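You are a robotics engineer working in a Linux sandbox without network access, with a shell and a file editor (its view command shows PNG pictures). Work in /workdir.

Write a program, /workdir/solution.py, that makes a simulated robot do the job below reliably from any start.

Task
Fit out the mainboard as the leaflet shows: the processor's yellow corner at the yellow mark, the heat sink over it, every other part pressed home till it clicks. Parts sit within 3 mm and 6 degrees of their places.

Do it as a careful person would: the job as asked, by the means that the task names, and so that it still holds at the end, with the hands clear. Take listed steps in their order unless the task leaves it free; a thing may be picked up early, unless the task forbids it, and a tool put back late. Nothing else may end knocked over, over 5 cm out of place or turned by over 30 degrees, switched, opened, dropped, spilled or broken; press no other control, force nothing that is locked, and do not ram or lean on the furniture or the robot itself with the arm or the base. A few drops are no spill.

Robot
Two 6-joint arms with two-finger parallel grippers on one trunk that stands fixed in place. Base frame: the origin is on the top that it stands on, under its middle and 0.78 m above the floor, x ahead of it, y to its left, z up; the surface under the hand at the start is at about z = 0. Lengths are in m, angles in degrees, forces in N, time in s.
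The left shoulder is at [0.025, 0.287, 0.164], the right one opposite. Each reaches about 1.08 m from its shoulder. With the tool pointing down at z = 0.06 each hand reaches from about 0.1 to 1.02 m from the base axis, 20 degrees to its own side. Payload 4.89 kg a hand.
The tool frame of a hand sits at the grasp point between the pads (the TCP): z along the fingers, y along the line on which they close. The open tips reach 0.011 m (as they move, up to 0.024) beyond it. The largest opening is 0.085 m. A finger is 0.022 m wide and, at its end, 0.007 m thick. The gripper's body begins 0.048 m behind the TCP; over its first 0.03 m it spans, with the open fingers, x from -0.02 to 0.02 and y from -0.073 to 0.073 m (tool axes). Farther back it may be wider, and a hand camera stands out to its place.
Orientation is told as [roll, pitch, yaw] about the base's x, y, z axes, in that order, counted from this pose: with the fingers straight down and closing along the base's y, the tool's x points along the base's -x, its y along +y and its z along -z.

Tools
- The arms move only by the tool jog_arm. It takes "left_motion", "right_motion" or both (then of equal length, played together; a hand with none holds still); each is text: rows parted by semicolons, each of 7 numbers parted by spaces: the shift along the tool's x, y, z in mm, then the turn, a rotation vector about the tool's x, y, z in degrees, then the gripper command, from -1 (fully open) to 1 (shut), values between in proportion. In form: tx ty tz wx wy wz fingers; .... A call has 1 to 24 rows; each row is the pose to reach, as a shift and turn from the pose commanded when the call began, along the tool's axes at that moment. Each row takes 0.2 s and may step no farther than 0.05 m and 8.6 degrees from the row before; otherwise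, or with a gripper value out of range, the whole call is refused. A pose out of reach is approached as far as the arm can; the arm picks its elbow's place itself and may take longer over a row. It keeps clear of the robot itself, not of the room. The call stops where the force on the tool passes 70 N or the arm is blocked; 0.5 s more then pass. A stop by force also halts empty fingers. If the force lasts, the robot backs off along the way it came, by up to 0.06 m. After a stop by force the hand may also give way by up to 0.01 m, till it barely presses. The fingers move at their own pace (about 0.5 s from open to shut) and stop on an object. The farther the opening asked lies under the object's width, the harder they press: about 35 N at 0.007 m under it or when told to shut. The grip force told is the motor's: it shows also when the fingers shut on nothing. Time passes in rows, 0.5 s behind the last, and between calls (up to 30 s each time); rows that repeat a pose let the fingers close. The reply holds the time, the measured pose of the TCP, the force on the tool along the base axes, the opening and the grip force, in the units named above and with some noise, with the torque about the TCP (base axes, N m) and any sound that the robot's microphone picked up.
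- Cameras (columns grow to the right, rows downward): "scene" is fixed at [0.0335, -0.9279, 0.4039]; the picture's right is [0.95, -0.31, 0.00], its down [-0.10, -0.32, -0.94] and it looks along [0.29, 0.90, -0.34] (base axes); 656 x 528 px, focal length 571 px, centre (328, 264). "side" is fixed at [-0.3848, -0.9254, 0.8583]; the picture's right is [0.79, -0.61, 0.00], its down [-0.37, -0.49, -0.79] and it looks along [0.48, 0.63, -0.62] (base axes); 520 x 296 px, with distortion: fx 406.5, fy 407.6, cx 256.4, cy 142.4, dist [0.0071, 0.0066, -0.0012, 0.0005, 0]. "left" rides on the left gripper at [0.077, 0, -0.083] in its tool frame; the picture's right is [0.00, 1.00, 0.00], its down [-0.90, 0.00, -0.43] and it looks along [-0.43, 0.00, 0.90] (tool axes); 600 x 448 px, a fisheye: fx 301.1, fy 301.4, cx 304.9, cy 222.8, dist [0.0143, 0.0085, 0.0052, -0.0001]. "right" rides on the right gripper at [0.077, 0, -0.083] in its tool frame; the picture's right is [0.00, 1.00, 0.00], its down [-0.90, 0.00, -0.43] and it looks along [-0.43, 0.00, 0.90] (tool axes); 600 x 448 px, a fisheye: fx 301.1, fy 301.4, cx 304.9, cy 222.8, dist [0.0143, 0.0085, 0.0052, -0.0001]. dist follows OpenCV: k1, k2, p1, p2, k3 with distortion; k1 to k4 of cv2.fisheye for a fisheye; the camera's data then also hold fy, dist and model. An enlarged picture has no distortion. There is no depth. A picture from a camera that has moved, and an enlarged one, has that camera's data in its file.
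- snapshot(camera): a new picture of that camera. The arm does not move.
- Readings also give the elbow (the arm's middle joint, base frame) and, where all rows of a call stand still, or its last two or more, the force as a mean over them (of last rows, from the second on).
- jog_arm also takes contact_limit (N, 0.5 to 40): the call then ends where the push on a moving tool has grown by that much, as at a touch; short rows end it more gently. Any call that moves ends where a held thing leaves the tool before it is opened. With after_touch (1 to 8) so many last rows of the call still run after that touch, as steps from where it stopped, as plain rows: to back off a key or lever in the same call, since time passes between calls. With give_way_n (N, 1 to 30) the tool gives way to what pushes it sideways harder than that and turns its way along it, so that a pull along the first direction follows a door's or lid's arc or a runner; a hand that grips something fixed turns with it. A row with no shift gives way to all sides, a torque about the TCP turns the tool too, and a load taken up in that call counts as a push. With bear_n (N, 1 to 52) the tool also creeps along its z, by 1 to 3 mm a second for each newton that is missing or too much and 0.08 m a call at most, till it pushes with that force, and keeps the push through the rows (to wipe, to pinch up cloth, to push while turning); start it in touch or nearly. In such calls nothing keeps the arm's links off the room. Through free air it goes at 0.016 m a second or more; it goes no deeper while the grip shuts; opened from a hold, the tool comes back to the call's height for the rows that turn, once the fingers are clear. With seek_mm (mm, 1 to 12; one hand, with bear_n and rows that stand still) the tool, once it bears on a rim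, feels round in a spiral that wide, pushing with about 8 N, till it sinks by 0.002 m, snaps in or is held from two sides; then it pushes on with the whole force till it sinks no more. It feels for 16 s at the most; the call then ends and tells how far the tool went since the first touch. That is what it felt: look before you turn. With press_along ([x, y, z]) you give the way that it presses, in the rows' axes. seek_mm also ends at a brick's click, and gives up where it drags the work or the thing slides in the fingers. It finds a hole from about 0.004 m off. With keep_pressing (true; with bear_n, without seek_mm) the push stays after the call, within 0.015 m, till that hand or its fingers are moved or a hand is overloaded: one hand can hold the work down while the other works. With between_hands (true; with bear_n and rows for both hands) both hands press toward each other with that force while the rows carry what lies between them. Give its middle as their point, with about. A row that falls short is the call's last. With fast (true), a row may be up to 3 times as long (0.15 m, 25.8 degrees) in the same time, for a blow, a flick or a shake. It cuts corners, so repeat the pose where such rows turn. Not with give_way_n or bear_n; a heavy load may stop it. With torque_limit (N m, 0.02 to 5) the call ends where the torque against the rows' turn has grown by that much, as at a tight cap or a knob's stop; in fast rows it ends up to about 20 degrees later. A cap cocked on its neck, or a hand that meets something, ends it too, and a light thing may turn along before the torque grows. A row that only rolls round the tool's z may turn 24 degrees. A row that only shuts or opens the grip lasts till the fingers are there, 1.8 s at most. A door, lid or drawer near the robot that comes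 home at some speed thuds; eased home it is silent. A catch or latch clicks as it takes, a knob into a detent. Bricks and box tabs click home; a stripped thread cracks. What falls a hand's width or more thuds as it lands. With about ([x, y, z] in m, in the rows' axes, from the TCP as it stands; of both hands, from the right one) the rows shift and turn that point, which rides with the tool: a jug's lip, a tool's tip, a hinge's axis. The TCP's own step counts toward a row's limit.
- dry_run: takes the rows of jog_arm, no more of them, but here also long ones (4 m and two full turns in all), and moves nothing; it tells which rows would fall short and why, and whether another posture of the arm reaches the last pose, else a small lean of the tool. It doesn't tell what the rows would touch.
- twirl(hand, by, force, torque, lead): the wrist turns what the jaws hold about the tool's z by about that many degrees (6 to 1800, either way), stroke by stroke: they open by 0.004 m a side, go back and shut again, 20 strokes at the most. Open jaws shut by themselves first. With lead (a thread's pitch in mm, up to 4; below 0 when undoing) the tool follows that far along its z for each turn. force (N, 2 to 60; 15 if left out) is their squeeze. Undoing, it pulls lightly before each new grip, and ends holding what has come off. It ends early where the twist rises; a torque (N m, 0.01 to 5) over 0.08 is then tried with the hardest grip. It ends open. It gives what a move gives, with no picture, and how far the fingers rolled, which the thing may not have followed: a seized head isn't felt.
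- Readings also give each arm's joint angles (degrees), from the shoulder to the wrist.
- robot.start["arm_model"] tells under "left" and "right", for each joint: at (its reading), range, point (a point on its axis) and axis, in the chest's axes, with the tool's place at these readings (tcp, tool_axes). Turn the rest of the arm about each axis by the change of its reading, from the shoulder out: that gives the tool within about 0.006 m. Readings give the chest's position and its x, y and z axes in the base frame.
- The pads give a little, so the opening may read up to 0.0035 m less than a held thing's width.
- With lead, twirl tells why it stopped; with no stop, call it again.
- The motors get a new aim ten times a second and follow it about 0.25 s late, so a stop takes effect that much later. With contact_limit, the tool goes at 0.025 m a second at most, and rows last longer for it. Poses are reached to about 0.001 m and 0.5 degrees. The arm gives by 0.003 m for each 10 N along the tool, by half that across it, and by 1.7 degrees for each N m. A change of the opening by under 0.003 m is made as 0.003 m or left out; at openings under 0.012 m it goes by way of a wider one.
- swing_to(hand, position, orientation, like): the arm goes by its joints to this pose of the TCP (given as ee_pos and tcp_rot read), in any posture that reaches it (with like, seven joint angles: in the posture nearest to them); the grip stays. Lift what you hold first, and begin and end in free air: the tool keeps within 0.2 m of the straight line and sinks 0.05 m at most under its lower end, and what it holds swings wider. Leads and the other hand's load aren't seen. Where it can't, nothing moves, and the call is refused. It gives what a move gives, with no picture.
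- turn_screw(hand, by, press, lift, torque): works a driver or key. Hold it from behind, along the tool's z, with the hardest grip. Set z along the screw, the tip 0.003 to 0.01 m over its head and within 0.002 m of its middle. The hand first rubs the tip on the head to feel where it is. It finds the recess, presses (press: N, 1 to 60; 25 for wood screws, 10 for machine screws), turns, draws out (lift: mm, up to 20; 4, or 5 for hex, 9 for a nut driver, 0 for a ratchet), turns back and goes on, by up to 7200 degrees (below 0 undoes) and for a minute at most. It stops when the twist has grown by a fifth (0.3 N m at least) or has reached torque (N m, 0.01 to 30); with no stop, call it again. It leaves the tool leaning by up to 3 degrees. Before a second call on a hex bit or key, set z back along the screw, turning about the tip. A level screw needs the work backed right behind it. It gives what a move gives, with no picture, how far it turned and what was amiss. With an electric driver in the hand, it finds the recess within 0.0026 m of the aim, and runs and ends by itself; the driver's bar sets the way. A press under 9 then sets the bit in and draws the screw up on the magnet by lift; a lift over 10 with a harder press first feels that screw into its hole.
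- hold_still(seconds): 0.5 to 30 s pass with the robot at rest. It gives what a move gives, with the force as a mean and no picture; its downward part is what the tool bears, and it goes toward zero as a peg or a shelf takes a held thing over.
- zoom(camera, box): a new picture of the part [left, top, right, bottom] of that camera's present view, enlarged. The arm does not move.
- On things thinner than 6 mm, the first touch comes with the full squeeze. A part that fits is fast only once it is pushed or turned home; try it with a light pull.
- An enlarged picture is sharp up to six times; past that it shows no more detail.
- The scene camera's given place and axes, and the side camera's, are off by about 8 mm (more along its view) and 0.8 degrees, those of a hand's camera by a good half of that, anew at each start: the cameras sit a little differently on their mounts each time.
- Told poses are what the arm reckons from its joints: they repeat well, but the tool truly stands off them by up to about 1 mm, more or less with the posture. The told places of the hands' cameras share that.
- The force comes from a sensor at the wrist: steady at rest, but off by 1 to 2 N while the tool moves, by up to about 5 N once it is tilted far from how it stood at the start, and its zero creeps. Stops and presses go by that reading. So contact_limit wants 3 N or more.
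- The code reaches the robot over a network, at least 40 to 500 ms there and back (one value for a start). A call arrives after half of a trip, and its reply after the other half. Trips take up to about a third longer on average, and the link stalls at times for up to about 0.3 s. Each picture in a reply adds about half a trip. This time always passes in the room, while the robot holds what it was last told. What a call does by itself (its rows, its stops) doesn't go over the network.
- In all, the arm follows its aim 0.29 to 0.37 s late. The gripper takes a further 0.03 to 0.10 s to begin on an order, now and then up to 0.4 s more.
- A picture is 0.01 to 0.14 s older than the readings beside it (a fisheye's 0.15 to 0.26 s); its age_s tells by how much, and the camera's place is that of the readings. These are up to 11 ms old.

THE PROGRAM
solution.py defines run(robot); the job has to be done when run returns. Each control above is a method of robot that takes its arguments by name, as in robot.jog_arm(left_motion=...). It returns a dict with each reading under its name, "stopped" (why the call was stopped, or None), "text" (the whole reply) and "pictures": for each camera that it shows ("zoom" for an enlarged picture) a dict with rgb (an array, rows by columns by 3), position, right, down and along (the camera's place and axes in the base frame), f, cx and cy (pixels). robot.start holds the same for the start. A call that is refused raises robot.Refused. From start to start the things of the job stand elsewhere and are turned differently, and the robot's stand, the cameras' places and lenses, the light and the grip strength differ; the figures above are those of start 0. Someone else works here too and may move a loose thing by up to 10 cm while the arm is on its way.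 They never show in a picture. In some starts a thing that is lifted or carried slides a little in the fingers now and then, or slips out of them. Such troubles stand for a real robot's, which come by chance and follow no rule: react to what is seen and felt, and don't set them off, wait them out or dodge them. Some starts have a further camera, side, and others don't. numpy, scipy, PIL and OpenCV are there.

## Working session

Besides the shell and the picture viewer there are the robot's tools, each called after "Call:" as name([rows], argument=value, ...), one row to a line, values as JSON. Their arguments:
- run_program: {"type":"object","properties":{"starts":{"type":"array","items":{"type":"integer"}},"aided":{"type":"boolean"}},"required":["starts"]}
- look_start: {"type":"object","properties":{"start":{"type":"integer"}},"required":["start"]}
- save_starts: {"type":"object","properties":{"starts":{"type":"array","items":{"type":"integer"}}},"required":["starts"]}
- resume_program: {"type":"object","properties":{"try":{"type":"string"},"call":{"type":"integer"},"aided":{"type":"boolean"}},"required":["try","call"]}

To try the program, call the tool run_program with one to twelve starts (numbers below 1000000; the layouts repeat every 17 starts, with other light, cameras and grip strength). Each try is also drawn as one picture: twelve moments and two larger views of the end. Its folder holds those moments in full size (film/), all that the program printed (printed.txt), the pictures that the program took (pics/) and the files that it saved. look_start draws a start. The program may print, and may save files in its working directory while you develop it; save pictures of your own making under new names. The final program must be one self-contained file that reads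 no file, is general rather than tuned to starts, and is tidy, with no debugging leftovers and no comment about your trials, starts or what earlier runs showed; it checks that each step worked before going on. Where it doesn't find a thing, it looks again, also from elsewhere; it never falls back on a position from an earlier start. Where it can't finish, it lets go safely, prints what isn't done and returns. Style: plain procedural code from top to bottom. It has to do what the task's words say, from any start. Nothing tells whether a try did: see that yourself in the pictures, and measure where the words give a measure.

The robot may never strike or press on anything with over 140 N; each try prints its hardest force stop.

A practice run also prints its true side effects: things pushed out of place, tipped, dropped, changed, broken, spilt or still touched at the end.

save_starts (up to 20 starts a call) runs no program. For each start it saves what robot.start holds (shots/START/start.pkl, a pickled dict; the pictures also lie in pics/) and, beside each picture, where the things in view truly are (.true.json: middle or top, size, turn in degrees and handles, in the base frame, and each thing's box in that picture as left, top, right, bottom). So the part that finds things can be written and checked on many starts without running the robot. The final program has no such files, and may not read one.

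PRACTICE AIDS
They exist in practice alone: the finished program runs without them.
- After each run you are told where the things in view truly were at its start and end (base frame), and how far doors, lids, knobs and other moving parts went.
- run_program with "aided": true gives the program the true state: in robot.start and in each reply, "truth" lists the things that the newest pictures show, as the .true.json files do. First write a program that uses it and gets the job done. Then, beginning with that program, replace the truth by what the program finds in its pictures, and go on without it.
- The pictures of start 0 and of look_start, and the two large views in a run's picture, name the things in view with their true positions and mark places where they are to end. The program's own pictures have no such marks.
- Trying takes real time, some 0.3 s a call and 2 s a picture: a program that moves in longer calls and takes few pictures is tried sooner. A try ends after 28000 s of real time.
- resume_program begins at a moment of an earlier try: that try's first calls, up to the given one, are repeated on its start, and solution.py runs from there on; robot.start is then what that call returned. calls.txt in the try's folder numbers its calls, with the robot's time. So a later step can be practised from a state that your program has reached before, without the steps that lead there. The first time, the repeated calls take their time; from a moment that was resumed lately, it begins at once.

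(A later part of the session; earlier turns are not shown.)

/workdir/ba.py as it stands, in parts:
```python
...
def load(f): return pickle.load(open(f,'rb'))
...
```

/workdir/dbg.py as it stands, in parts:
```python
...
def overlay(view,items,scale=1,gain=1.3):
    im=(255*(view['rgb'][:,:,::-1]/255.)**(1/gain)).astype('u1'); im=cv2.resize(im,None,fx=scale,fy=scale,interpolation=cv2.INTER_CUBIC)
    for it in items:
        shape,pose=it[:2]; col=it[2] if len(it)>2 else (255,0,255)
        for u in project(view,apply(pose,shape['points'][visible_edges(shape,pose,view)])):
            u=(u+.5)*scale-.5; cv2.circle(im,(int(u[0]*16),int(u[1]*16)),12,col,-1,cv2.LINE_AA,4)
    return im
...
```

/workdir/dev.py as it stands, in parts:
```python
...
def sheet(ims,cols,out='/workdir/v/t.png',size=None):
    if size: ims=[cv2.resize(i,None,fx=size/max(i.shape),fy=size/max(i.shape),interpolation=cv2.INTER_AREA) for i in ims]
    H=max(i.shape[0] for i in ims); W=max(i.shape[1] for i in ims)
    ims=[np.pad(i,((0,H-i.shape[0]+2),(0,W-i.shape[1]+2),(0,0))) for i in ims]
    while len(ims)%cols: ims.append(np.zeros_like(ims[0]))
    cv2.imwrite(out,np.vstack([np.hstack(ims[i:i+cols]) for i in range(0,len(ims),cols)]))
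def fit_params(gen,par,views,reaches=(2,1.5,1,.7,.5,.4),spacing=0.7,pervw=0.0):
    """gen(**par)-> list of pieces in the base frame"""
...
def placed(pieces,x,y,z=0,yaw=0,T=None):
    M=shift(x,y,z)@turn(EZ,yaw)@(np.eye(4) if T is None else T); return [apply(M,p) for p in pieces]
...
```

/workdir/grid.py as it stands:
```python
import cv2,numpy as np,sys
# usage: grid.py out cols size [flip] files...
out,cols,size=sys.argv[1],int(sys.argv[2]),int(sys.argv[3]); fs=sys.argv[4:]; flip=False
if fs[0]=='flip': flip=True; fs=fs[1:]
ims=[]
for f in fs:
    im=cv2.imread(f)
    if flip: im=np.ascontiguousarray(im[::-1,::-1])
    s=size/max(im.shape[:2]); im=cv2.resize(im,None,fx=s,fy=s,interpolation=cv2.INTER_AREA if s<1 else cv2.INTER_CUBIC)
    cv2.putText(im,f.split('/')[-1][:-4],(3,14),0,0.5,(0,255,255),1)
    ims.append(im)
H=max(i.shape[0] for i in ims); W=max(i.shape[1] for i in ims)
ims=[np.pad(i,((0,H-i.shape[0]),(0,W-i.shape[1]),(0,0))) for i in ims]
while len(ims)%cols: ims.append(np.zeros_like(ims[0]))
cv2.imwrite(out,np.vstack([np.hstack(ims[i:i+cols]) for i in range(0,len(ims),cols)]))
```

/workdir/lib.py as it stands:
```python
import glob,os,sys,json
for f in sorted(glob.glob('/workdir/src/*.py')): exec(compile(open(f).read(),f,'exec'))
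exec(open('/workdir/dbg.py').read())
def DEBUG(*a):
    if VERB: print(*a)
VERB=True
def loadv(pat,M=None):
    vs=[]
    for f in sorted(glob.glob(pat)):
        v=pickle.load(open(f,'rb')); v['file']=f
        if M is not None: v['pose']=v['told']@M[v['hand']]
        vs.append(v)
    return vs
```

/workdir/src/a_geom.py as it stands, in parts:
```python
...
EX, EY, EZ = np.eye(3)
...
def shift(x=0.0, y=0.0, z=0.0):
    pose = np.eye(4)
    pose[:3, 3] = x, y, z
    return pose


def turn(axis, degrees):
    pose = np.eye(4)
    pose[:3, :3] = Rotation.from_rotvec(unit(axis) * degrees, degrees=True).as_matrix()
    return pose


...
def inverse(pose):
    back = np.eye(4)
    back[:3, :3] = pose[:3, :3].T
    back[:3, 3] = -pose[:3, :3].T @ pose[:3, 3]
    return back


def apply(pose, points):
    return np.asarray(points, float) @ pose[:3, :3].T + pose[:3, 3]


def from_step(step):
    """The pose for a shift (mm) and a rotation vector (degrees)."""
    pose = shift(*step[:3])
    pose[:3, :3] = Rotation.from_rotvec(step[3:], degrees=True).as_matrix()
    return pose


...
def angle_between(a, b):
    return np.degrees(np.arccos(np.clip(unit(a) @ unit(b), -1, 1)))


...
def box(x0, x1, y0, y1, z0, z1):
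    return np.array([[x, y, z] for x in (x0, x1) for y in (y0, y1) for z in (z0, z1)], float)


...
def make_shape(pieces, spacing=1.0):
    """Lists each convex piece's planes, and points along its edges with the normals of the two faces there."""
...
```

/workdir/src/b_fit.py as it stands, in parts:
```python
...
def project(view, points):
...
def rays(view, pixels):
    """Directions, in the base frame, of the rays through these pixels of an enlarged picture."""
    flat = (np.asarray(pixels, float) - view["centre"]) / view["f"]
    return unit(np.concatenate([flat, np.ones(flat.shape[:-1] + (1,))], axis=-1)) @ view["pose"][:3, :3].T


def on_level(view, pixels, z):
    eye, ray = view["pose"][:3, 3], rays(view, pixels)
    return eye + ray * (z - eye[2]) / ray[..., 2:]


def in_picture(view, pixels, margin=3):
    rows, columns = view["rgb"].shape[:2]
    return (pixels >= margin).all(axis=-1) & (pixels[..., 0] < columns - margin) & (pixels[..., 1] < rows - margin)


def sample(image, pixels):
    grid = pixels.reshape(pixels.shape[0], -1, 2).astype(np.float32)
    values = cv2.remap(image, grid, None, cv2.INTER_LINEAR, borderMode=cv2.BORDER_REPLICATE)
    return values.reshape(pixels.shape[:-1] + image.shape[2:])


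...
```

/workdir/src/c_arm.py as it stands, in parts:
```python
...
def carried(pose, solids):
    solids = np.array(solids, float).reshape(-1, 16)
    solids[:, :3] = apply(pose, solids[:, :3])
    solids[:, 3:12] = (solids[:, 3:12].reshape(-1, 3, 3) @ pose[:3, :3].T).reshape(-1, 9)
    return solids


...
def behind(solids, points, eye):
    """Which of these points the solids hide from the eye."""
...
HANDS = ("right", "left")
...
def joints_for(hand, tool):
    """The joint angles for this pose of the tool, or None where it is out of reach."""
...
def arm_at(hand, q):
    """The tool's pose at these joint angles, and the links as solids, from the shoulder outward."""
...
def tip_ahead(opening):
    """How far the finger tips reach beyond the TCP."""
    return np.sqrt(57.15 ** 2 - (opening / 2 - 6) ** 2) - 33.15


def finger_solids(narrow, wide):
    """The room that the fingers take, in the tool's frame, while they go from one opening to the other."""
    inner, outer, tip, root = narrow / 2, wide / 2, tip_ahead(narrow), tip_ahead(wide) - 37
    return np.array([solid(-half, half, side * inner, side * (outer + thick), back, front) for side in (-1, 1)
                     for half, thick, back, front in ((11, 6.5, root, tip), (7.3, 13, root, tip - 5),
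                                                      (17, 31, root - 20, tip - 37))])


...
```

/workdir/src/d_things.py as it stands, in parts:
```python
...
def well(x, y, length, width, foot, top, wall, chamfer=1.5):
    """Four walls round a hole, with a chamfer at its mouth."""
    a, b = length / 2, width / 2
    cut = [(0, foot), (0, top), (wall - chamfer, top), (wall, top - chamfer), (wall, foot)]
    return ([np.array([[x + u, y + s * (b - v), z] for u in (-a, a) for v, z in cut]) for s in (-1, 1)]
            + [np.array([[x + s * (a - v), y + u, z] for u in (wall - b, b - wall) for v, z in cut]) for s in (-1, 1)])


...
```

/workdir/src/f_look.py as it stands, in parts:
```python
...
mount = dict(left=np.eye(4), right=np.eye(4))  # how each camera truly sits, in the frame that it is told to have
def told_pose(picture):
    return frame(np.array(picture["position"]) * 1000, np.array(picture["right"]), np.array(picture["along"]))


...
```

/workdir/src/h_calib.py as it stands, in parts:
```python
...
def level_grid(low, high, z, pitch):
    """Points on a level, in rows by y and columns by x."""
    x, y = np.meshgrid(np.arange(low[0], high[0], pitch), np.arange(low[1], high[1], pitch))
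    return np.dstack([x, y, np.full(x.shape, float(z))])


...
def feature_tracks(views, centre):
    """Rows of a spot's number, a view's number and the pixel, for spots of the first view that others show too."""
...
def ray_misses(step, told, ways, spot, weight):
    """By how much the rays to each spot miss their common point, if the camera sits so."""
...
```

```bash
cd /workdir; cat > t5.py <<'EOF'
exec(open('lib.py').read())
def solve(vs,rows,mode):
    h=vs[0]['hand']; J=rows[:,1].astype(int)
    spot=np.unique(rows[:,0],return_inverse=True)[1]
    ways=np.array([rays(dict(vs[j],pose=np.eye(4)),p) for j,p in zip(J,rows[:,2:])])
    told=np.array([v['told'] for v in vs]); Q=[joints_for(h,v['tool']) for v in vs]; inv=[inverse(arm_at(h,q)[0]) for q in Q]
    w=np.ones(len(rows))
    n={'none':0,'joints':6,'free':3*len(vs),'free6':6*len(vs)}[mode]
    def poses(x):
        if mode=='joints': return np.array([arm_at(h,q+x[6:])[0]@i for q,i in zip(Q,inv)])@told
        if mode=='free': return np.array([shift(*d) for d in x[6:].reshape(-1,3)])@told
        if mode=='free6': return np.array([v['tool']@from_step(d*[1,1,1,.15,.15,.15])@inverse(v['tool']) for v,d in zip(vs,x[6:].reshape(-1,6))])@told
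        return told
    def res(x): return np.r_[ray_misses(x[:6],poses(x)[J],ways,spot,w),x[6:]*(1 if mode=='joints' else .15)]
    x=np.zeros(6+n)
    for tol in(3,1,.5,.3,.2):
        f=least_squares(res,x,max_nfev=6); x=f.x; e=np.linalg.norm(f.fun[:3*len(rows)].reshape(-1,3),axis=1)/np.sqrt(w); w=1/(1+(e/tol)**2)**2
    print(' ',mode,x[:6],np.array([np.median(e[J==j]) for j in range(len(vs))]),x[6:]*10 if mode=='joints' else '')
    if mode=='free': print(x[6:].reshape(-1,3).T)
for s in range(2):
    for h in HANDS:
        vs=loadv(f'runs/012_start{s}/cal_{h}?.pkl'); rows=feature_tracks(vs,np.array([355.,0,12])); print(s,h)
        for m in('none','joints','free','free6'): solve(vs,rows,m)
EOF
python3 t5.py
```

```text
0 right
  none [ 2.57 -1.74  0.86 -0.35 -0.17  0.21] [0.1  0.19 0.44 0.41 0.1  0.72 0.12 0.08 0.11] 
  joints [ 2.62 -0.84  1.32 -0.12 -0.17  0.2 ] [0.07 0.12 0.13 0.16 0.2  0.33 0.14 0.09 0.12] [-0.   14.63 -0.06  3.63  2.49  1.33]
  free [ 2.59 -1.36  2.44 -0.23 -0.14  0.53] [0.04 0.05 0.07 0.04 0.04 0.05 0.06 0.04 0.04] 
[[ 0.2   0.69 -0.41  0.26 -0.34 -0.35 -0.3   0.47 -0.21]
 [-0.31 -0.03 -0.33  0.42 -0.24  0.66 -0.23 -0.15  0.22]
 [-0.17  0.23 -0.18 -0.38  0.13  0.62 -0.13  0.31 -0.42]]
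  free6 [ 2.21 -1.45  2.53 -0.24 -0.06  0.37] [0.03 0.03 0.05 0.03 0.03 0.05 0.03 0.04 0.04] 
0 left
  none [ 0.1  -2.24  6.52 -0.22  0.48  0.15] [0.26 0.26 0.34 0.12 0.08 0.83 0.24 0.1  0.18] 
  joints [ 0.09 -2.49  6.35 -0.28  0.48  0.23] [0.11 0.2  0.3  0.14 0.07 0.49 0.09 0.13 0.33] [ 0.    7.28 -3.83 -1.32 -0.34  0.07]
  free [ 1.66 -1.6   8.7  -0.02  0.06  0.1 ] [0.04 0.04 0.07 0.05 0.05 0.05 0.04 0.08 0.05] 
[[ 0.45  0.13 -0.21  0.1  -0.49 -0.17 -0.14  0.13  0.21]
 [ 0.84  0.39 -0.22 -0.07 -0.55 -0.48 -0.4   0.72 -0.22]
 [-0.31  0.04  0.29 -0.32  0.08  0.92 -0.11 -0.08 -0.52]]
  free6 [ 1.2  -1.58  8.42 -0.01  0.16 -0.09] [0.04 0.03 0.04 0.04 0.04 0.04 0.04 0.04 0.03] 
1 right
  none [-4.22 -2.64  6.7  -0.    0.87  0.28] [0.11 0.13 0.23 0.09 0.08 0.35 0.07 0.08 0.09] 
  joints [-4.29 -2.47  6.79  0.05  0.9   0.17] [0.07 0.08 0.21 0.08 0.08 0.2  0.09 0.09 0.09] [-0.    4.57 -0.85  0.64  0.31  0.96]
  free [-3.9  -2.57  8.67  0.09  0.83  0.52] [0.04 0.05 0.09 0.05 0.03 0.04 0.03 0.05 0.04] 
[[ 0.31  0.52 -0.14 -0.03 -0.39 -0.15 -0.39  0.44 -0.17]
 [-0.27 -0.08 -0.04  0.31 -0.35  0.58 -0.04 -0.15  0.04]
 [-0.26 -0.04  0.29 -0.21  0.4   0.07  0.05  0.3  -0.6 ]]
  free6 [-4.13 -2.56  8.68  0.09  0.88  0.4 ] [0.04 0.03 0.06 0.04 0.03 0.04 0.03 0.04 0.04] 
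1 left
  none [-2.67 -0.28  2.95  0.01  0.24 -0.29] [0.06 0.13 0.31 0.24 0.05 0.06 0.28 0.08 0.3 ] 
  joints [-2.87  0.38  2.66  0.1   0.3  -0.28] [0.07 0.07 0.17 0.07 0.06 0.12 0.17 0.09 0.13] [-0.    9.77 -0.93  0.12  0.26 -0.14]
  free [-3.19  0.19  3.43  0.1   0.34 -0.5 ] [0.03 0.03 0.05 0.03 0.03 0.03 0.03 0.04 0.05] 
[[-0.    0.27  0.17  0.04 -0.22 -0.18 -0.61  0.59 -0.05]
 [-0.01  0.06  0.26 -0.17  0.21 -0.04 -0.   -0.04 -0.28]
 [-0.5  -0.09 -0.09 -0.26  0.07  0.21  0.09  0.26  0.32]]
  free6 [-2.9   0.2   3.5   0.1   0.28 -0.38] [0.03 0.03 0.04 0.03 0.03 0.03 0.03 0.04 0.04] 
```

```bash
cd /workdir; cat > t6.py <<'EOF'
exec(open('lib.py').read())
ims=[]
for s,h in((0,'right'),(2,'left')):
    M=pickle.load(open(f'runs/012_start{s}/mount.pk','rb'))
    for v in loadv(f'runs/012_start{s}/fin_{h}*.pkl',M):
        w=v['opening']; tip=tip_ahead(w); print(w)
        sh=make_shape([box(-11,11,sd*w/2,sd*(w/2+6.5),tip-37.5,tip) for sd in(-1,1)],1.5)
        ims.append(overlay(v,[(sh,v['tool'])],gain=2))
cv2.imwrite('v/s.png',np.vstack([np.hstack(ims[:3]),np.hstack(ims[3:])]))
EOF
python3 t6.py
```

```text
Traceback (most recent call last):
  File "/workdir/t6.py", line 9, in <module>
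    cv2.imwrite('v/s.png',np.vstack([np.hstack(ims[:3]),np.hstack(ims[3:])]))
                                     ~~~~~~~~~^^^^^^^^^
ValueError: need at least one array to concatenate
```

View /workdir/v/s.png

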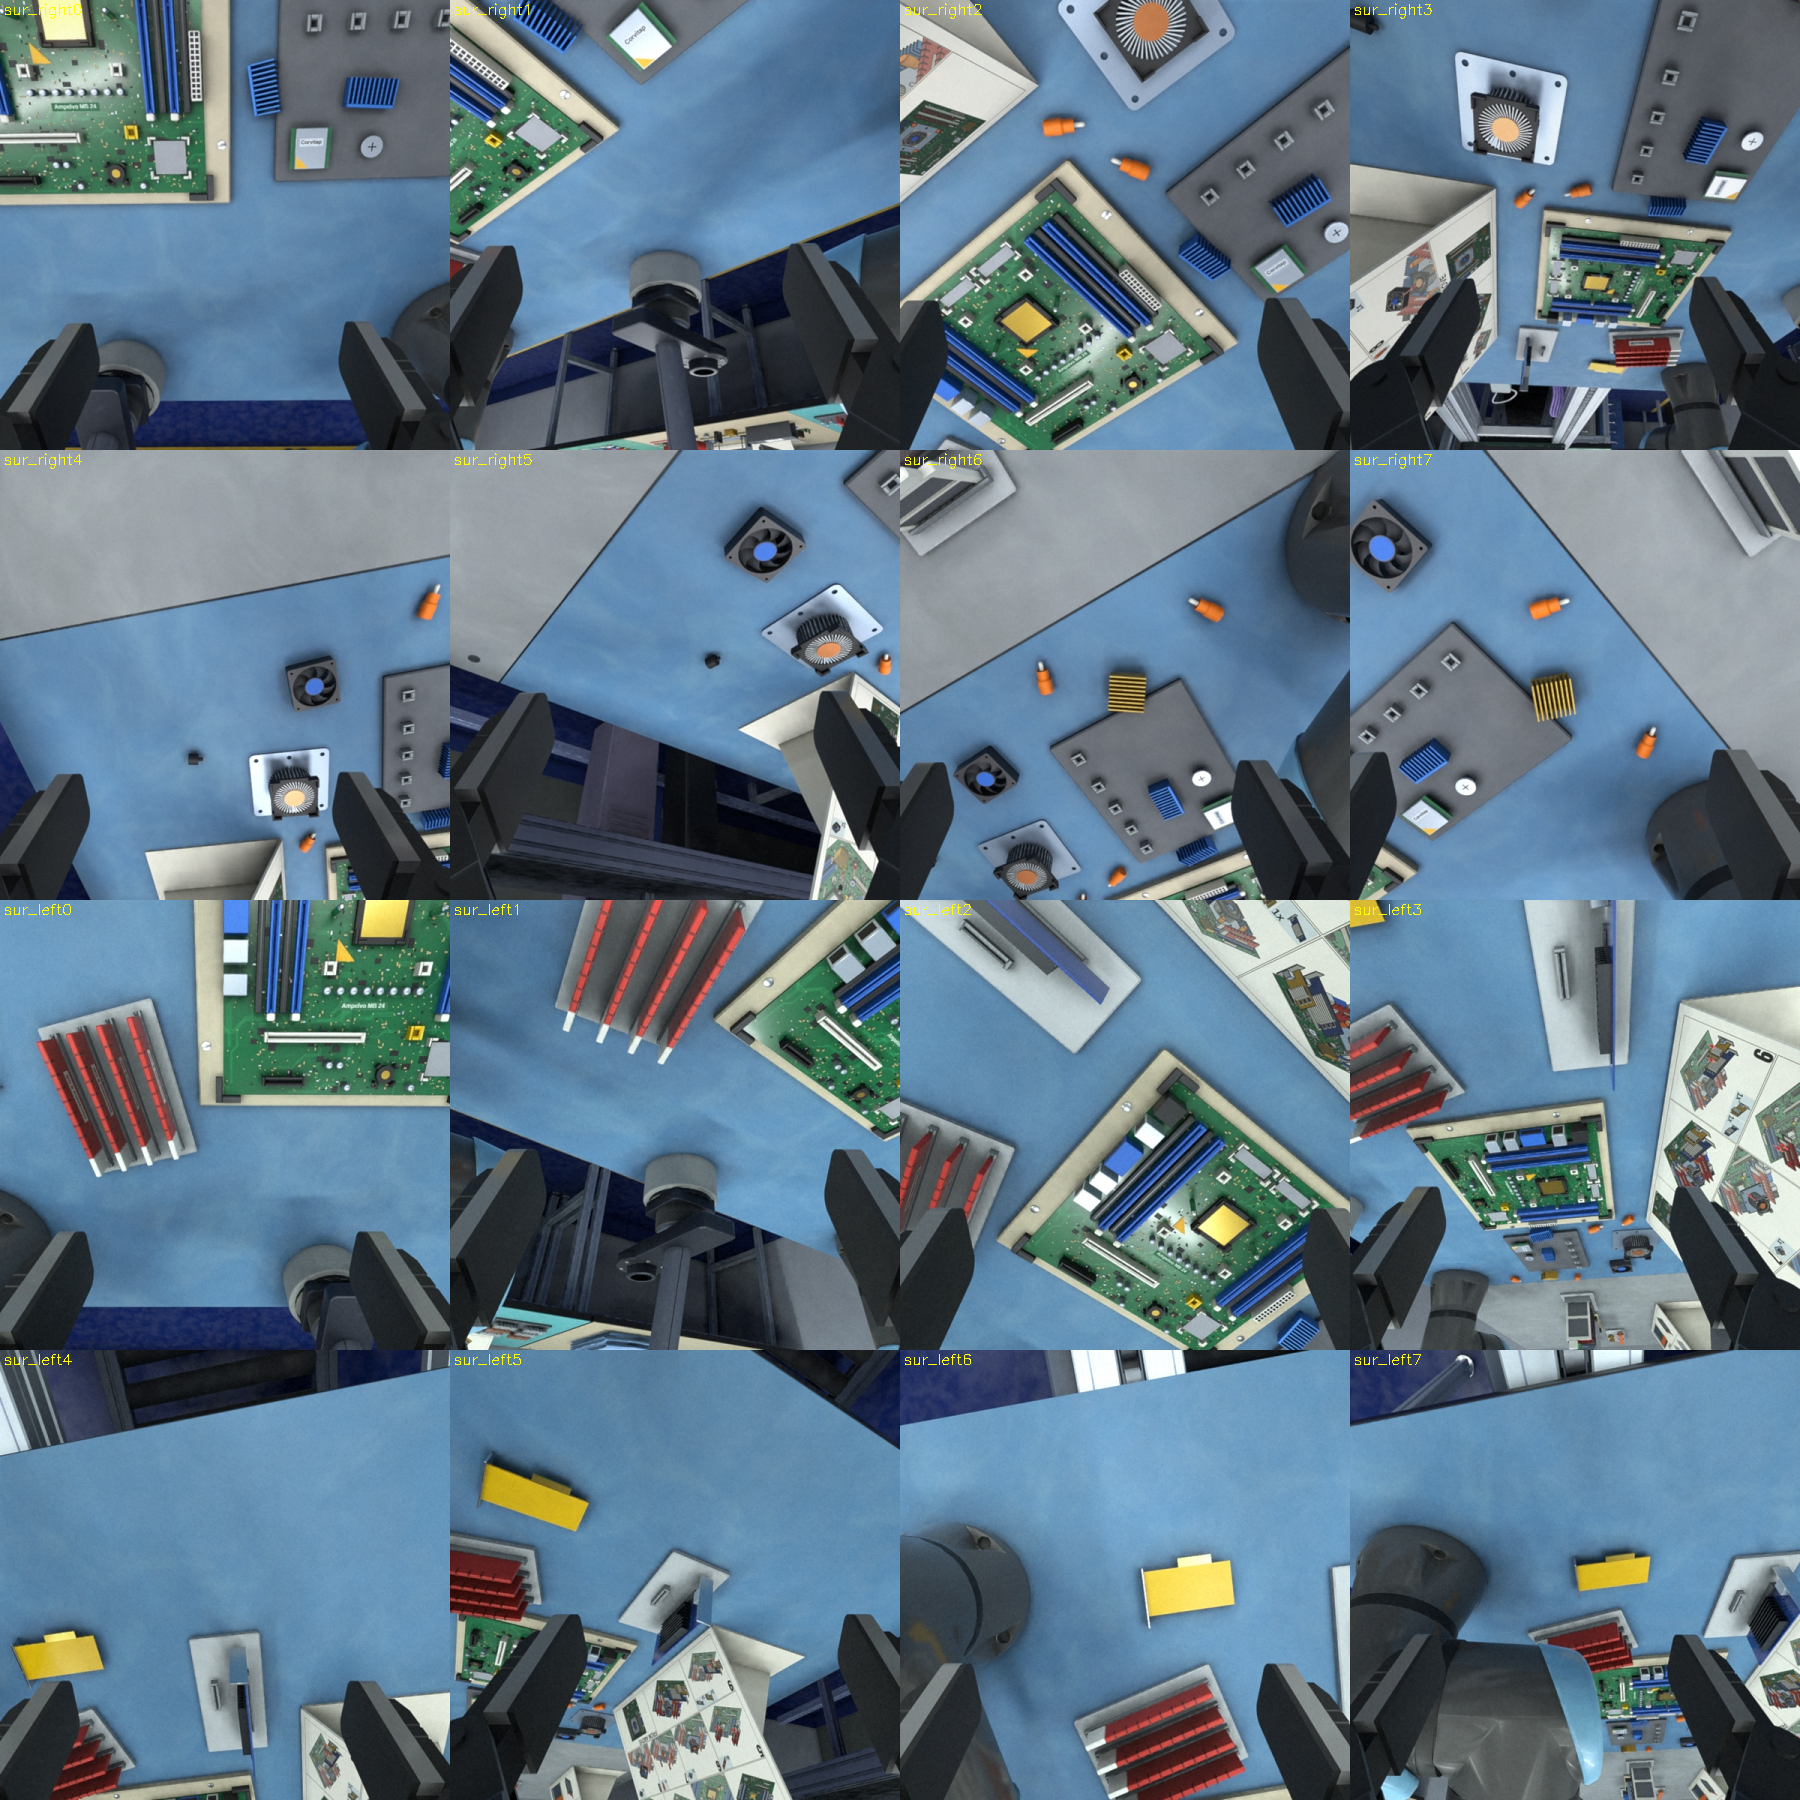

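```bash
cd /workdir; cat dev.py | head -60; cat > t6.py <<'EOF'
exec(open('lib.py').read())
s=0; M=pickle.load(open(f'runs/012_start{s}/mount.pk','rb'))
V={os.path.basename(v['file'])[4:-4]:v for v in loadv(f'runs/012_start{s}/sur_*.pkl',M)}
for n,p in(('right2',(183,113)),('right3',(193,251)),('right4',(376,520)),('right4',(195,537)),('right5',(386,373)),('left5',(349,369)),('left5',(471,409)),('left3',(441,135))):
    print(n,on_level(V[n],p,0))
print(open('shots/0/000_scene.true.json').read()[:600] if os.path.exists('shots/0/000_scene.true.json') else os.listdir('shots/0'))
EOF
python3 t6.py
```

```text
import pickle,glob
for _f in ('a_geom','b_fit'): exec(open(f'/workdir/src/{_f}.py').read())
from ba import pose_of
CAL={h:np.load(f'/workdir/cal_{h}_1.npy') for h in('left','right')}
def oldview(f,h):
    p=pickle.load(open(f,'rb')); o,C=pose_of(p,CAL[h]); T=np.eye(4); T[:3,:3]=C; T[:3,3]=o*1000
    return dict(rgb=p['rgb'],pose=T,f=p['f'],centre=np.array([p['cx']-.5,p['cy']-.5]),covers=[],raw=p)
def overlay(view,items,scale=1,gain=1.3):
    im=(255*(view['rgb'][:,:,::-1]/255.)**(1/gain)).astype('u1'); im=cv2.resize(im,None,fx=scale,fy=scale,interpolation=cv2.INTER_CUBIC)
    for it in items:
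        shape,pose=it[:2]; col=it[2] if len(it)>2 else (255,0,255)
        for u in project(view,apply(pose,shape['points'][visible_edges(shape,pose,view)])):
            u=(u+.5)*scale-.5; cv2.circle(im,(int(u[0]*16),int(u[1]*16)),12,col,-1,cv2.LINE_AA,4)
    return im
def sheet(ims,cols,out='/workdir/v/t.png',size=None):
    if size: ims=[cv2.resize(i,None,fx=size/max(i.shape),fy=size/max(i.shape),interpolation=cv2.INTER_AREA) for i in ims]
    H=max(i.shape[0] for i in ims); W=max(i.shape[1] for i in ims)
    ims=[np.pad(i,((0,H-i.shape[0]+2),(0,W-i.shape[1]+2),(0,0))) for i in ims]
    while len(ims)%cols: ims.append(np.zeros_like(ims[0]))
    cv2.imwrite(out,np.vstack([np.hstack(ims[i:i+cols]) for i in range(0,len(ims),cols)]))
def fit_params(gen,par,views,reaches=(2,1.5,1,.7,.5,.4),spacing=0.7,pervw=0.0):
    """gen(**par)-> list of pieces in the base frame"""
    names=list(par); x=np.array([par[k] for k in names],float); x0=x.copy(); I=np.eye(4)
    for reach in reaches:
        sh=make_shape(gen(**dict(zip(names,x))),spacing); seen=[]
        for k,v in enumerate(views):
            ch=visible_edges(sh,I,v)
            if len(ch)>3: seen.append((ch,*match_edges(sh,I,v,ch,reach),np.tile(v['pose'][:3,3],(len(ch),1))))
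        ch,N,cl,E=(np.concatenate(c) for c in zip(*seen))
        def res(x):
            V=np.vstack(gen(**dict(zip(names,x)))); e=sh['ends'][ch]; P=V[e[:,0]]+sh['share'][ch]*(V[e[:,1]]-V[e[:,0]])
            return np.r_[np.sum(N*(P-E),1)*np.sqrt(cl),(x-x0)*0.03]
        x=least_squares(res,x,loss='cauchy',f_scale=0.25*reach,max_nfev=8).x
    r=res(x)[:len(ch)]
    print({k:round(float(v),2) for k,v in zip(names,x)},'score %.2f'%np.mean(cl*np.exp(-(r/.35)**2)))
    return make_shape(gen(**dict(zip(names,x))),1.0)
def placed(pieces,x,y,z=0,yaw=0,T=None):
    M=shift(x,y,z)@turn(EZ,yaw)@(np.eye(4) if T is None else T); return [apply(M,p) for p in pieces]
np.set_printoptions(suppress=True,precision=2,linewidth=160)
right2 [ 545.29 -156.7     0.  ]
right3 [ 545.91 -154.15    0.  ]
right4 [ 544.23 -155.73    0.  ]
right4 [ 735.95 -165.07    0.  ]
right5 [ 738.25 -163.92    0.  ]
left5 [574.39 251.06   0.  ]
left5 [766.92 242.49   0.  ]
left3 [568.07 256.54   0.  ]
['start.pkl', 'pics']
```

```bash
cd /workdir; ls shots/0/pics; python3 grid.py v/s.png 5 380 $(for i in 0 2 3 4 5 6 7 8 9 10 11 12 13 14 15; do cp shots/$i/pics/*scene.png v/sc$i.png; echo v/sc$i.png; done)
```

```text
000_left.json
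000_left.png
000_left.true.json
000_right.json
000_right.png
000_right.true.json
000_scene.json
000_scene.png
000_scene.true.json
000_side.json
000_side.png
000_side.true.json
```

View /workdir/v/s.png

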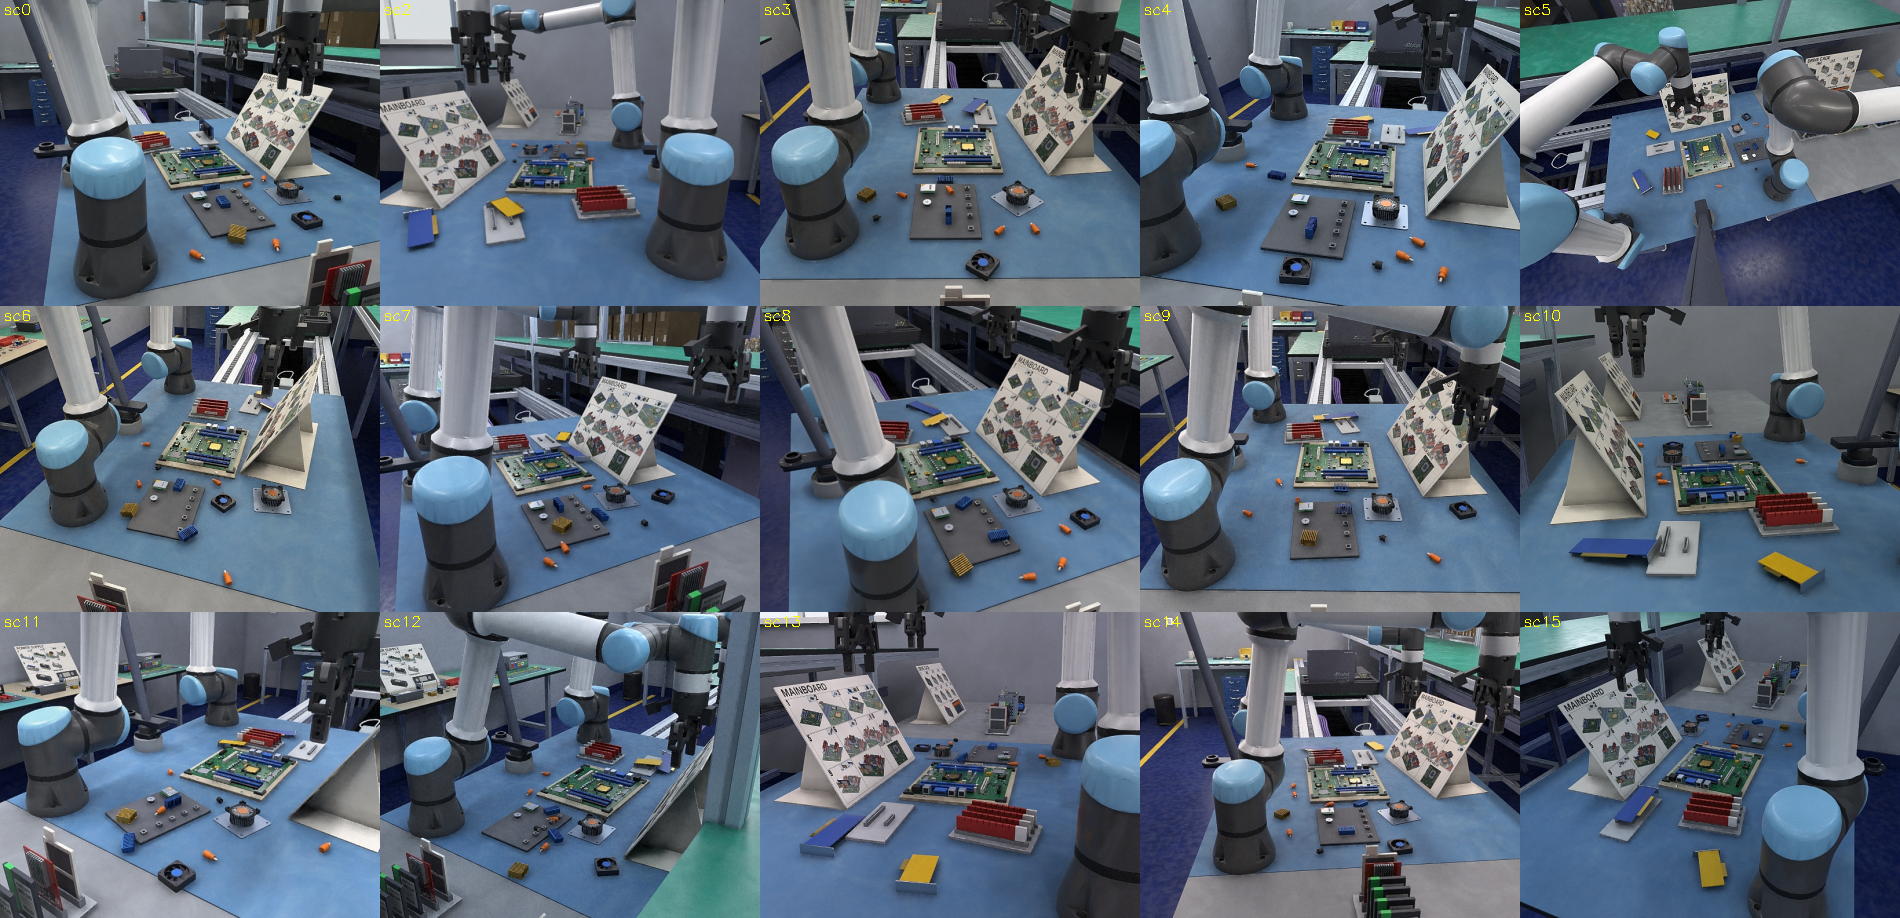

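```bash
cd /workdir; sed -n '/^def sheet/,/^np.set_print/p' dev.py | sed '$d' >> lib.py; cat >> lib.py <<'EOF'
def survey(s,run='012'):
    M=pickle.load(open(f'runs/{run}_start{s}/mount.pk','rb'))
    vs=loadv(f'runs/{run}_start{s}/sur_*.pkl',M)
    for v in vs: v['covers']=np.vstack([v['arms'],carried(v['tool'],finger_solids(v['opening'],v['opening']))])
    return vs
def mosaic(vs,low,high,z,pitch,how='median'):
    g=level_grid(low,high,z,pitch); out=[]
    for v in vs:
        px=project(v,g); ok=in_picture(v,px); ok[ok]=~behind(v['covers'],g[ok],v['pose'][:3,3]) if ok.any() else []
        im=sample(v['rgb'],px).astype('f4'); im[~ok]=np.nan; out.append(im)
    return np.nan_to_num(np.nanmedian(out,axis=0)).astype('u1')
EOF
cat > t6.py <<'EOF'
exec(open('lib.py').read())
import warnings; warnings.simplefilter('ignore')
vs=survey(0)
def gen(x,y,yaw,w,h,lean,d,t): return placed([apply(turn(EY,lean),box(0,t,-w/2,w/2,0,h)),box(0,d,-w/2,w/2,0,t)],x,y,0,yaw)
best=None
for lean in(30,35,40,45):
    sh=fit_params(gen,dict(x=557,y=50,yaw=-3.3,w=412,h=297,lean=lean,d=192,t=2),vs,(15,10,6,4,2,1),3)
    if lean==40: best=sh
sheet([overlay(vs[i],[(best,np.eye(4))]) for i in(3,5,11,13)],4,'v/s.png',450)
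m=mosaic(vs,(230,-440),(450,-150),8,.4); cv2.imwrite('v/t.png',cv2.resize(m[::-1,:,::-1],None,fx=1,fy=1))
a=cv2.imread('v/s.png'); b=cv2.imread('v/t.png'); b=np.ascontiguousarray(np.rot90(b)); sheet([a,b],1,'v/s.png')
EOF
python3 t6.py && echo ok
```

```text
bash:  2486 Killed                     python3 t6.py
```

```bash
cd /workdir; python3 - <<'EOF'
s=open('lib.py').read()
s=s.replace("ok[ok]=~behind(v['covers'],g[ok],v['pose'][:3,3]) if ok.any() else []","ok&=sample(cmask(v),px/6)<.01")
s+='''def cmask(v):
    px=level_grid((0,0),(600,600),0,6)[...,:2].reshape(-1,2); eye=v['pose'][:3,3]; r=rays(v,px); r=r*(eye[2]/np.maximum(-r[:,2:],.2))
    return behind(v['covers'],eye+r,eye).reshape(100,100).astype('f4')
'''
open('lib.py','w').write(s)
EOF
python3 t6.py && echo ok
```

```text
bash:  2506 Killed                     python3 t6.py
```

```bash
cd /workdir; free -m | head -2; (ulimit -v 2500000; python3 -u t6.py 2>&1 | tail -8)
```

```text
               total        used        free      shared  buff/cache   available
Mem:            3984         229        3858          13          41        3755
Traceback (most recent call last):
  File "/workdir/t6.py", line 7, in <module>
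    sh=fit_params(gen,dict(x=557,y=50,yaw=-3.3,w=412,h=297,lean=lean,d=192,t=2),vs,(15,10,6,4,2,1),3)
  File "<string>", line 35, in fit_params
  File "/workdir/src/a_geom.py", line 109, in make_shape
    rows += [[first + i, first + j, (n + 0.5) / count, number, *n1, *n2] for n in range(count)]
             ^^^^^^^^^^^^^^^^^^^^^^^^^^^^^^^^^^^^^^^^^^^^^^^^^^^^^^^^^^^
MemoryError
```

```bash
cd /workdir; sed -i "s/max_nfev=8).x/max_nfev=8,bounds=(x0-50,x0+50)).x/" lib.py; sed -i 's/d,t): return/d,t=2): return/; s/,t=2),vs/),vs/' t6.py; (ulimit -v 2500000; python3 -u t6.py 2>&1 | tail -8)
```

```text
{'x': 554.87, 'y': 49.99, 'yaw': -2.84, 'w': 415.9, 'h': 347.0, 'lean': 29.63, 'd': 192.66} score 0.32
{'x': 554.87, 'y': 49.96, 'yaw': -2.84, 'w': 415.94, 'h': 347.0, 'lean': 29.64, 'd': 192.65} score 0.32
{'x': 554.9, 'y': 49.79, 'yaw': -2.77, 'w': 416.33, 'h': 347.0, 'lean': 39.45, 'd': 192.39} score 0.29
{'x': 554.9, 'y': 49.87, 'yaw': -2.77, 'w': 416.33, 'h': 347.0, 'lean': 44.86, 'd': 192.4} score 0.29
```

```bash
cd /workdir; cat > t7.py <<'EOF'
exec(open('lib.py').read())
k=656/380
for s,(ox,oy),pts in((10,(1520,306),[(1645,517),(1552,522),(1556,380)]),(13,(760,612),[(842,808),(774,802),(771,684)])):
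    p=pickle.load(open(f'shots/{s}/start.pkl','rb'))['pictures']['scene']; k=p['rgb'].shape[1]/380
    v=dict(pose=told_pose(p),f=p['f'],centre=np.array([p['cx'],p['cy']])); px=(np.array(pts)-[ox,oy])*k
    a,b=on_level(v,px[:2],0); n=np.cross(b-a,EZ); e=v['pose'][:3,3]; r=rays(v,px[2]); t=e+r*((a-e)@n)/(r@n); print(a,b,t,np.linalg.norm(t-a),angle_between(t-a,EZ),p.get('dist'))
EOF
python3 t7.py
```

```text
[567.68 152.33   0.  ] [757.77 148.8    0.  ] [713.37 149.62 289.53] 324.1272130454783 26.71601249443978 None
[597.82 167.67   0.  ] [771.88 173.25   0.  ] [738.29 172.18 274.8 ] 308.65458364371347 27.087016608710073 None
```

View /workdir/v/s.png

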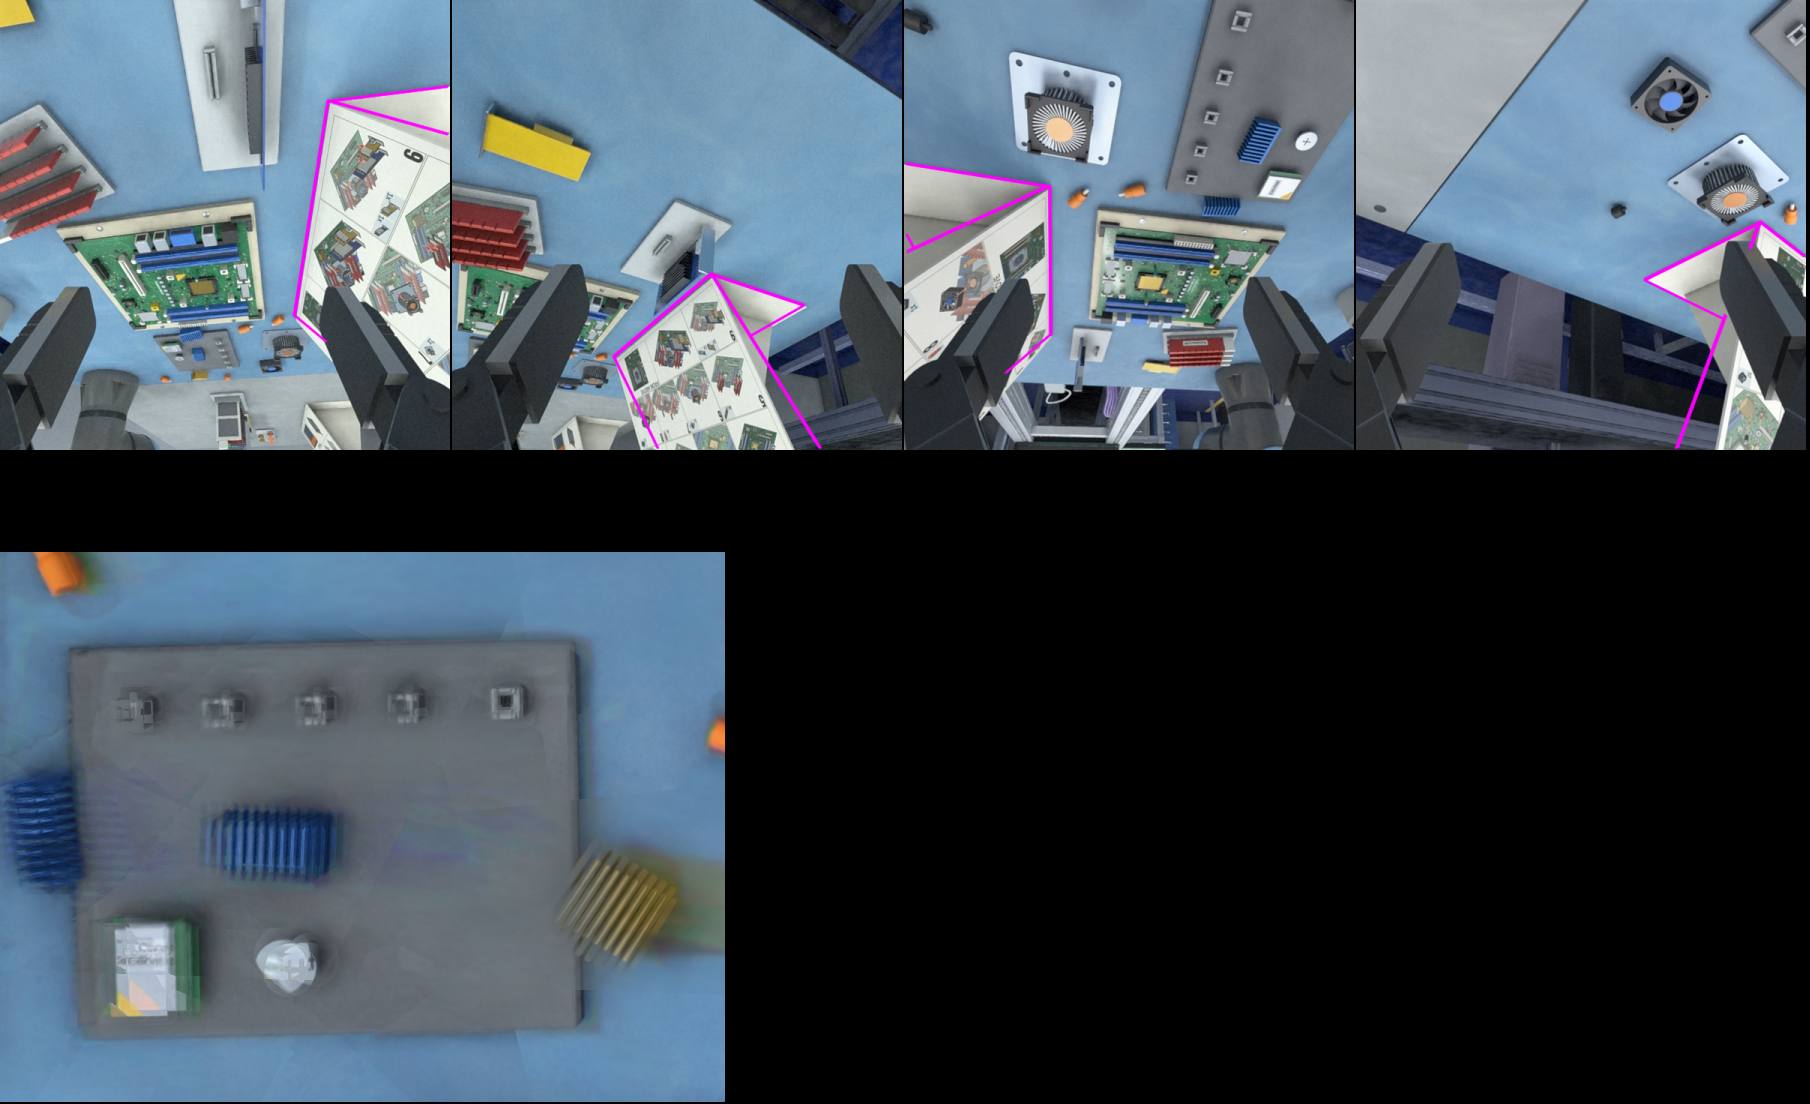

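```bash
cd /workdir; cat > t6.py <<'EOF'
exec(open('lib.py').read())
vs=survey(0)
def gen(x,y,yaw,w,lean,d,t=1.5,h=315): return placed([apply(turn(EY,lean),box(0,t,-w/2,w/2,0,h)),box(0,d,-w/2,w/2,0,t)],x,y,0,yaw)
for lean in(22,25,28):
    sh=fit_params(gen,dict(x=555,y=50,yaw=-2.8,w=416,lean=lean,d=192),vs,(6,4,2,1),3)
for s,x,y,yaw in((0,286,-211,1.5),(1,279.7,-221.3,0)):
    vs=[v for v in survey(s) if v['hand']=='right']
    def gen(x,y,yaw,x0,x1,y0,y1,sx,sy,p,z,top,w): return placed([box(x0,x1,y0,y1,0,z)]+[q for k in range(5) for q in well(sx,sy-p*k,w,w,z,top,w/2-2.4)],x,y,0,yaw)
    def g2(yaw,x0,x1,y0,y1,sx,sy,p,z,top,w): return gen(x,y,yaw,x0,x1,y0,y1,sx,sy,p,z,top,w)
    fit_params(g2,dict(yaw=yaw,x0=-27,x1=125,y0=-170,y1=30,sx=101,sy=5,p=36,z=8,top=17,w=11),vs,(4,3,2,1.2,.7),.8)
    print([(t['name'],t.get('middle'),t.get('turn')) for t in json.load(open(f'shots/{s}/pics/000_scene.true.json')) if t['name'] in('processor','coin cell')] if 0 else '')
print(open('shots/0/pics/000_scene.true.json').read()[:400])
EOF
(ulimit -v 2500000; python3 -u t6.py 2>&1 | tail -18); ls runs/006_start1 runs/011_start1 | grep png | tr '\n' ' '
```

```text
{'x': 554.9, 'y': 49.87, 'yaw': -2.79, 'w': 415.95, 'lean': 22.37, 'd': 192.8} score 0.29
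{'x': 554.9, 'y': 49.91, 'yaw': -2.8, 'w': 416.0, 'lean': 25.59, 'd': 192.83} score 0.29
{'x': 554.92, 'y': 49.96, 'yaw': -2.82, 'w': 415.97, 'lean': 28.19, 'd': 192.89} score 0.30
{'yaw': 1.35, 'x0': -31.35, 'x1': 124.81, 'y0': -169.48, 'y1': 30.7, 'sx': 100.79, 'sy': 3.0, 'p': 35.77, 'z': 5.1, 'top': 15.11, 'w': 11.31} score 0.33

{'yaw': 0.01, 'x0': -24.54, 'x1': 123.25, 'y0': -167.42, 'y1': 32.75, 'sx': 99.58, 'sy': 4.39, 'p': 36.04, 'z': 5.32, 'top': 16.52, 'w': 11.44} score 0.36

{"time_s": 0.0, "things": [{"name": "processor", "centre": [0.288, -0.214, 0.017], "size": [0.038, 0.038, 0.004], "yaw": -89.0, "tilt": 0, "foot_top_z": [0.015, 0.02], "box": [327, 330, 359, 345]}, {"name": "round heat sink", "centre": [0.526, -0.253, 0.018], "size": [0.096, 0.096, 0.035], "yaw": -93.0, "tilt": 0, "foot_top_z": [0.0, 0.035], "box": [455, 308, 539, 355]}, {"name": "chipset heat sin
beep0.png beep1.png beep2.png beep3.png blue0.png blue1.png blue2.png blue3.png board0.png board1.png board2.png board3.png cell0.png cell1.png cell2.png cell3.png chip0.png chip1.png chip2.png chip3.png cpu0.png cpu1.png cpu2.png cpu3.png fan0.png fan1.png fan2.png fan3.png film.png grip00.png grip03.png grip10.png grip11.png grip12.png grip13.png hold0.png hold1.png hold2.png hold3.png mem0.png mem1.png mem2.png mem3.png pin0.png pin1.png pin2.png pin3.png reg0.png reg1.png reg2.png reg20.png reg21.png reg22.png reg23.png reg3.png sink0.png sink1.png sink2.png sink3.png sock0.png sock1.png sock2.png sock3.png yel0.png yel1.png yel2.png yel3.png 001_look_blue_card.png 002_look_blue_card.png 003_look_blue_card.png 004_look_blue_card.png 005_look_yellow_card.png 006_look_yellow_card.png 007_pre_yellow_card.png 008_hand_yellow_card.png 009_look_yellow_card.png 010_look_yellow_card.png 011_look_yellow_card.png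 012_look_yellow_card.png 013_look_reg.png 014_look_reg.png 015_pre_reg.png 016_hand_reg.png 017_look_reg.png 018_look_reg.png 019_pre_reg.png 020_hand_reg.png 021_seat_board.png 022_look_reg.png 023_look_reg.png 024_look_beeper.png 025_look_beeper.png 026_pre_beeper.png 027_hand_beeper.png 028_seat_tray.png 029_look_beeper.png 030_look_beeper.png 031_pre_beeper.png 032_look_beeper.png 033_look_beeper.png 034_look_round_heat_sink.png 035_look_round_heat_sink.png 036_pre_round_heat_sink.png 037_hand_round_heat_sink.png 038_seat_board.png 039_look_round_heat_sink.png 040_look_round_heat_sink.png 041_look_pin.png 042_look_pin.png 043_pre_pin.png 044_hand_pin.png 045_look_pin.png 046_look_pin.png 047_pre_pin.png 048_hand_pin.png 049_seat_tray.png 050_look_pin.png 051_look_pin.png 052_pre_pin.png 053_hand_pin.png 054_seat_round_heat_sink.png 055_look_pin.png 056_look_pin.png film.png 
```

```bash
cd /workdir; cat > t6.py <<'EOF'
exec(open('lib.py').read())
ims=[]
for s in range(4):
  for h in HANDS:
    vs=[dict(v,pose=inverse(v['tool'])@v['pose'],covers=[]) for v in survey(s) if v['hand']==h]
    w=vs[0]['opening']; tip=tip_ahead(85)
    def gen(x,y,z,yaw,hw,half,th): return placed([box(-hw,hw,sd*half,sd*(half+th),tip-37.5,tip) for sd in(-1,1)],x,y,z,yaw)
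    print(s,h,'%.2f'%w,end=' ')
    sh=fit_params(gen,dict(x=0,y=0,z=0,yaw=0,hw=11,half=42.5,th=6.5),vs,(3,2,1.2,.7,.5))
    if s<1: ims+=[overlay(vs[k],[(sh,np.eye(4))],2,2.2)[700:,:] for k in (0,6)]
sheet(ims,2,'v/s.png',900)
EOF
(ulimit -v 2500000; python3 -u t6.py 2>&1 | tail -18)
```

```text
0 right 85.10 {'x': -3.65, 'y': 0.37, 'z': 2.74, 'yaw': 0.2, 'hw': 12.75, 'half': 43.94, 'th': 5.19} score 0.45
0 left 85.10 {'x': 3.68, 'y': -0.74, 'z': -2.53, 'yaw': 0.75, 'hw': 11.7, 'half': 41.63, 'th': 4.92} score 0.55
1 right 85.30 {'x': 2.57, 'y': 0.09, 'z': -1.09, 'yaw': 0.44, 'hw': 11.39, 'half': 41.15, 'th': 5.53} score 0.37
1 left 85.30 {'x': 4.22, 'y': -0.48, 'z': -2.59, 'yaw': 0.07, 'hw': 11.58, 'half': 40.99, 'th': 4.67} score 0.61
2 right 85.10 {'x': 5.3, 'y': 0.53, 'z': -4.11, 'yaw': -0.33, 'hw': 11.12, 'half': 40.83, 'th': 5.33} score 0.40
2 left 85.10 {'x': 4.5, 'y': 0.39, 'z': -2.54, 'yaw': -0.31, 'hw': 11.51, 'half': 40.98, 'th': 4.76} score 0.62
3 right 85.10 {'x': 1.15, 'y': -0.59, 'z': -0.17, 'yaw': -0.03, 'hw': 11.73, 'half': 42.73, 'th': 5.42} score 0.39
3 left 85.10 {'x': 5.43, 'y': -0.46, 'z': -3.43, 'yaw': -0.03, 'hw': 11.72, 'half': 41.02, 'th': 4.64} score 0.60
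```

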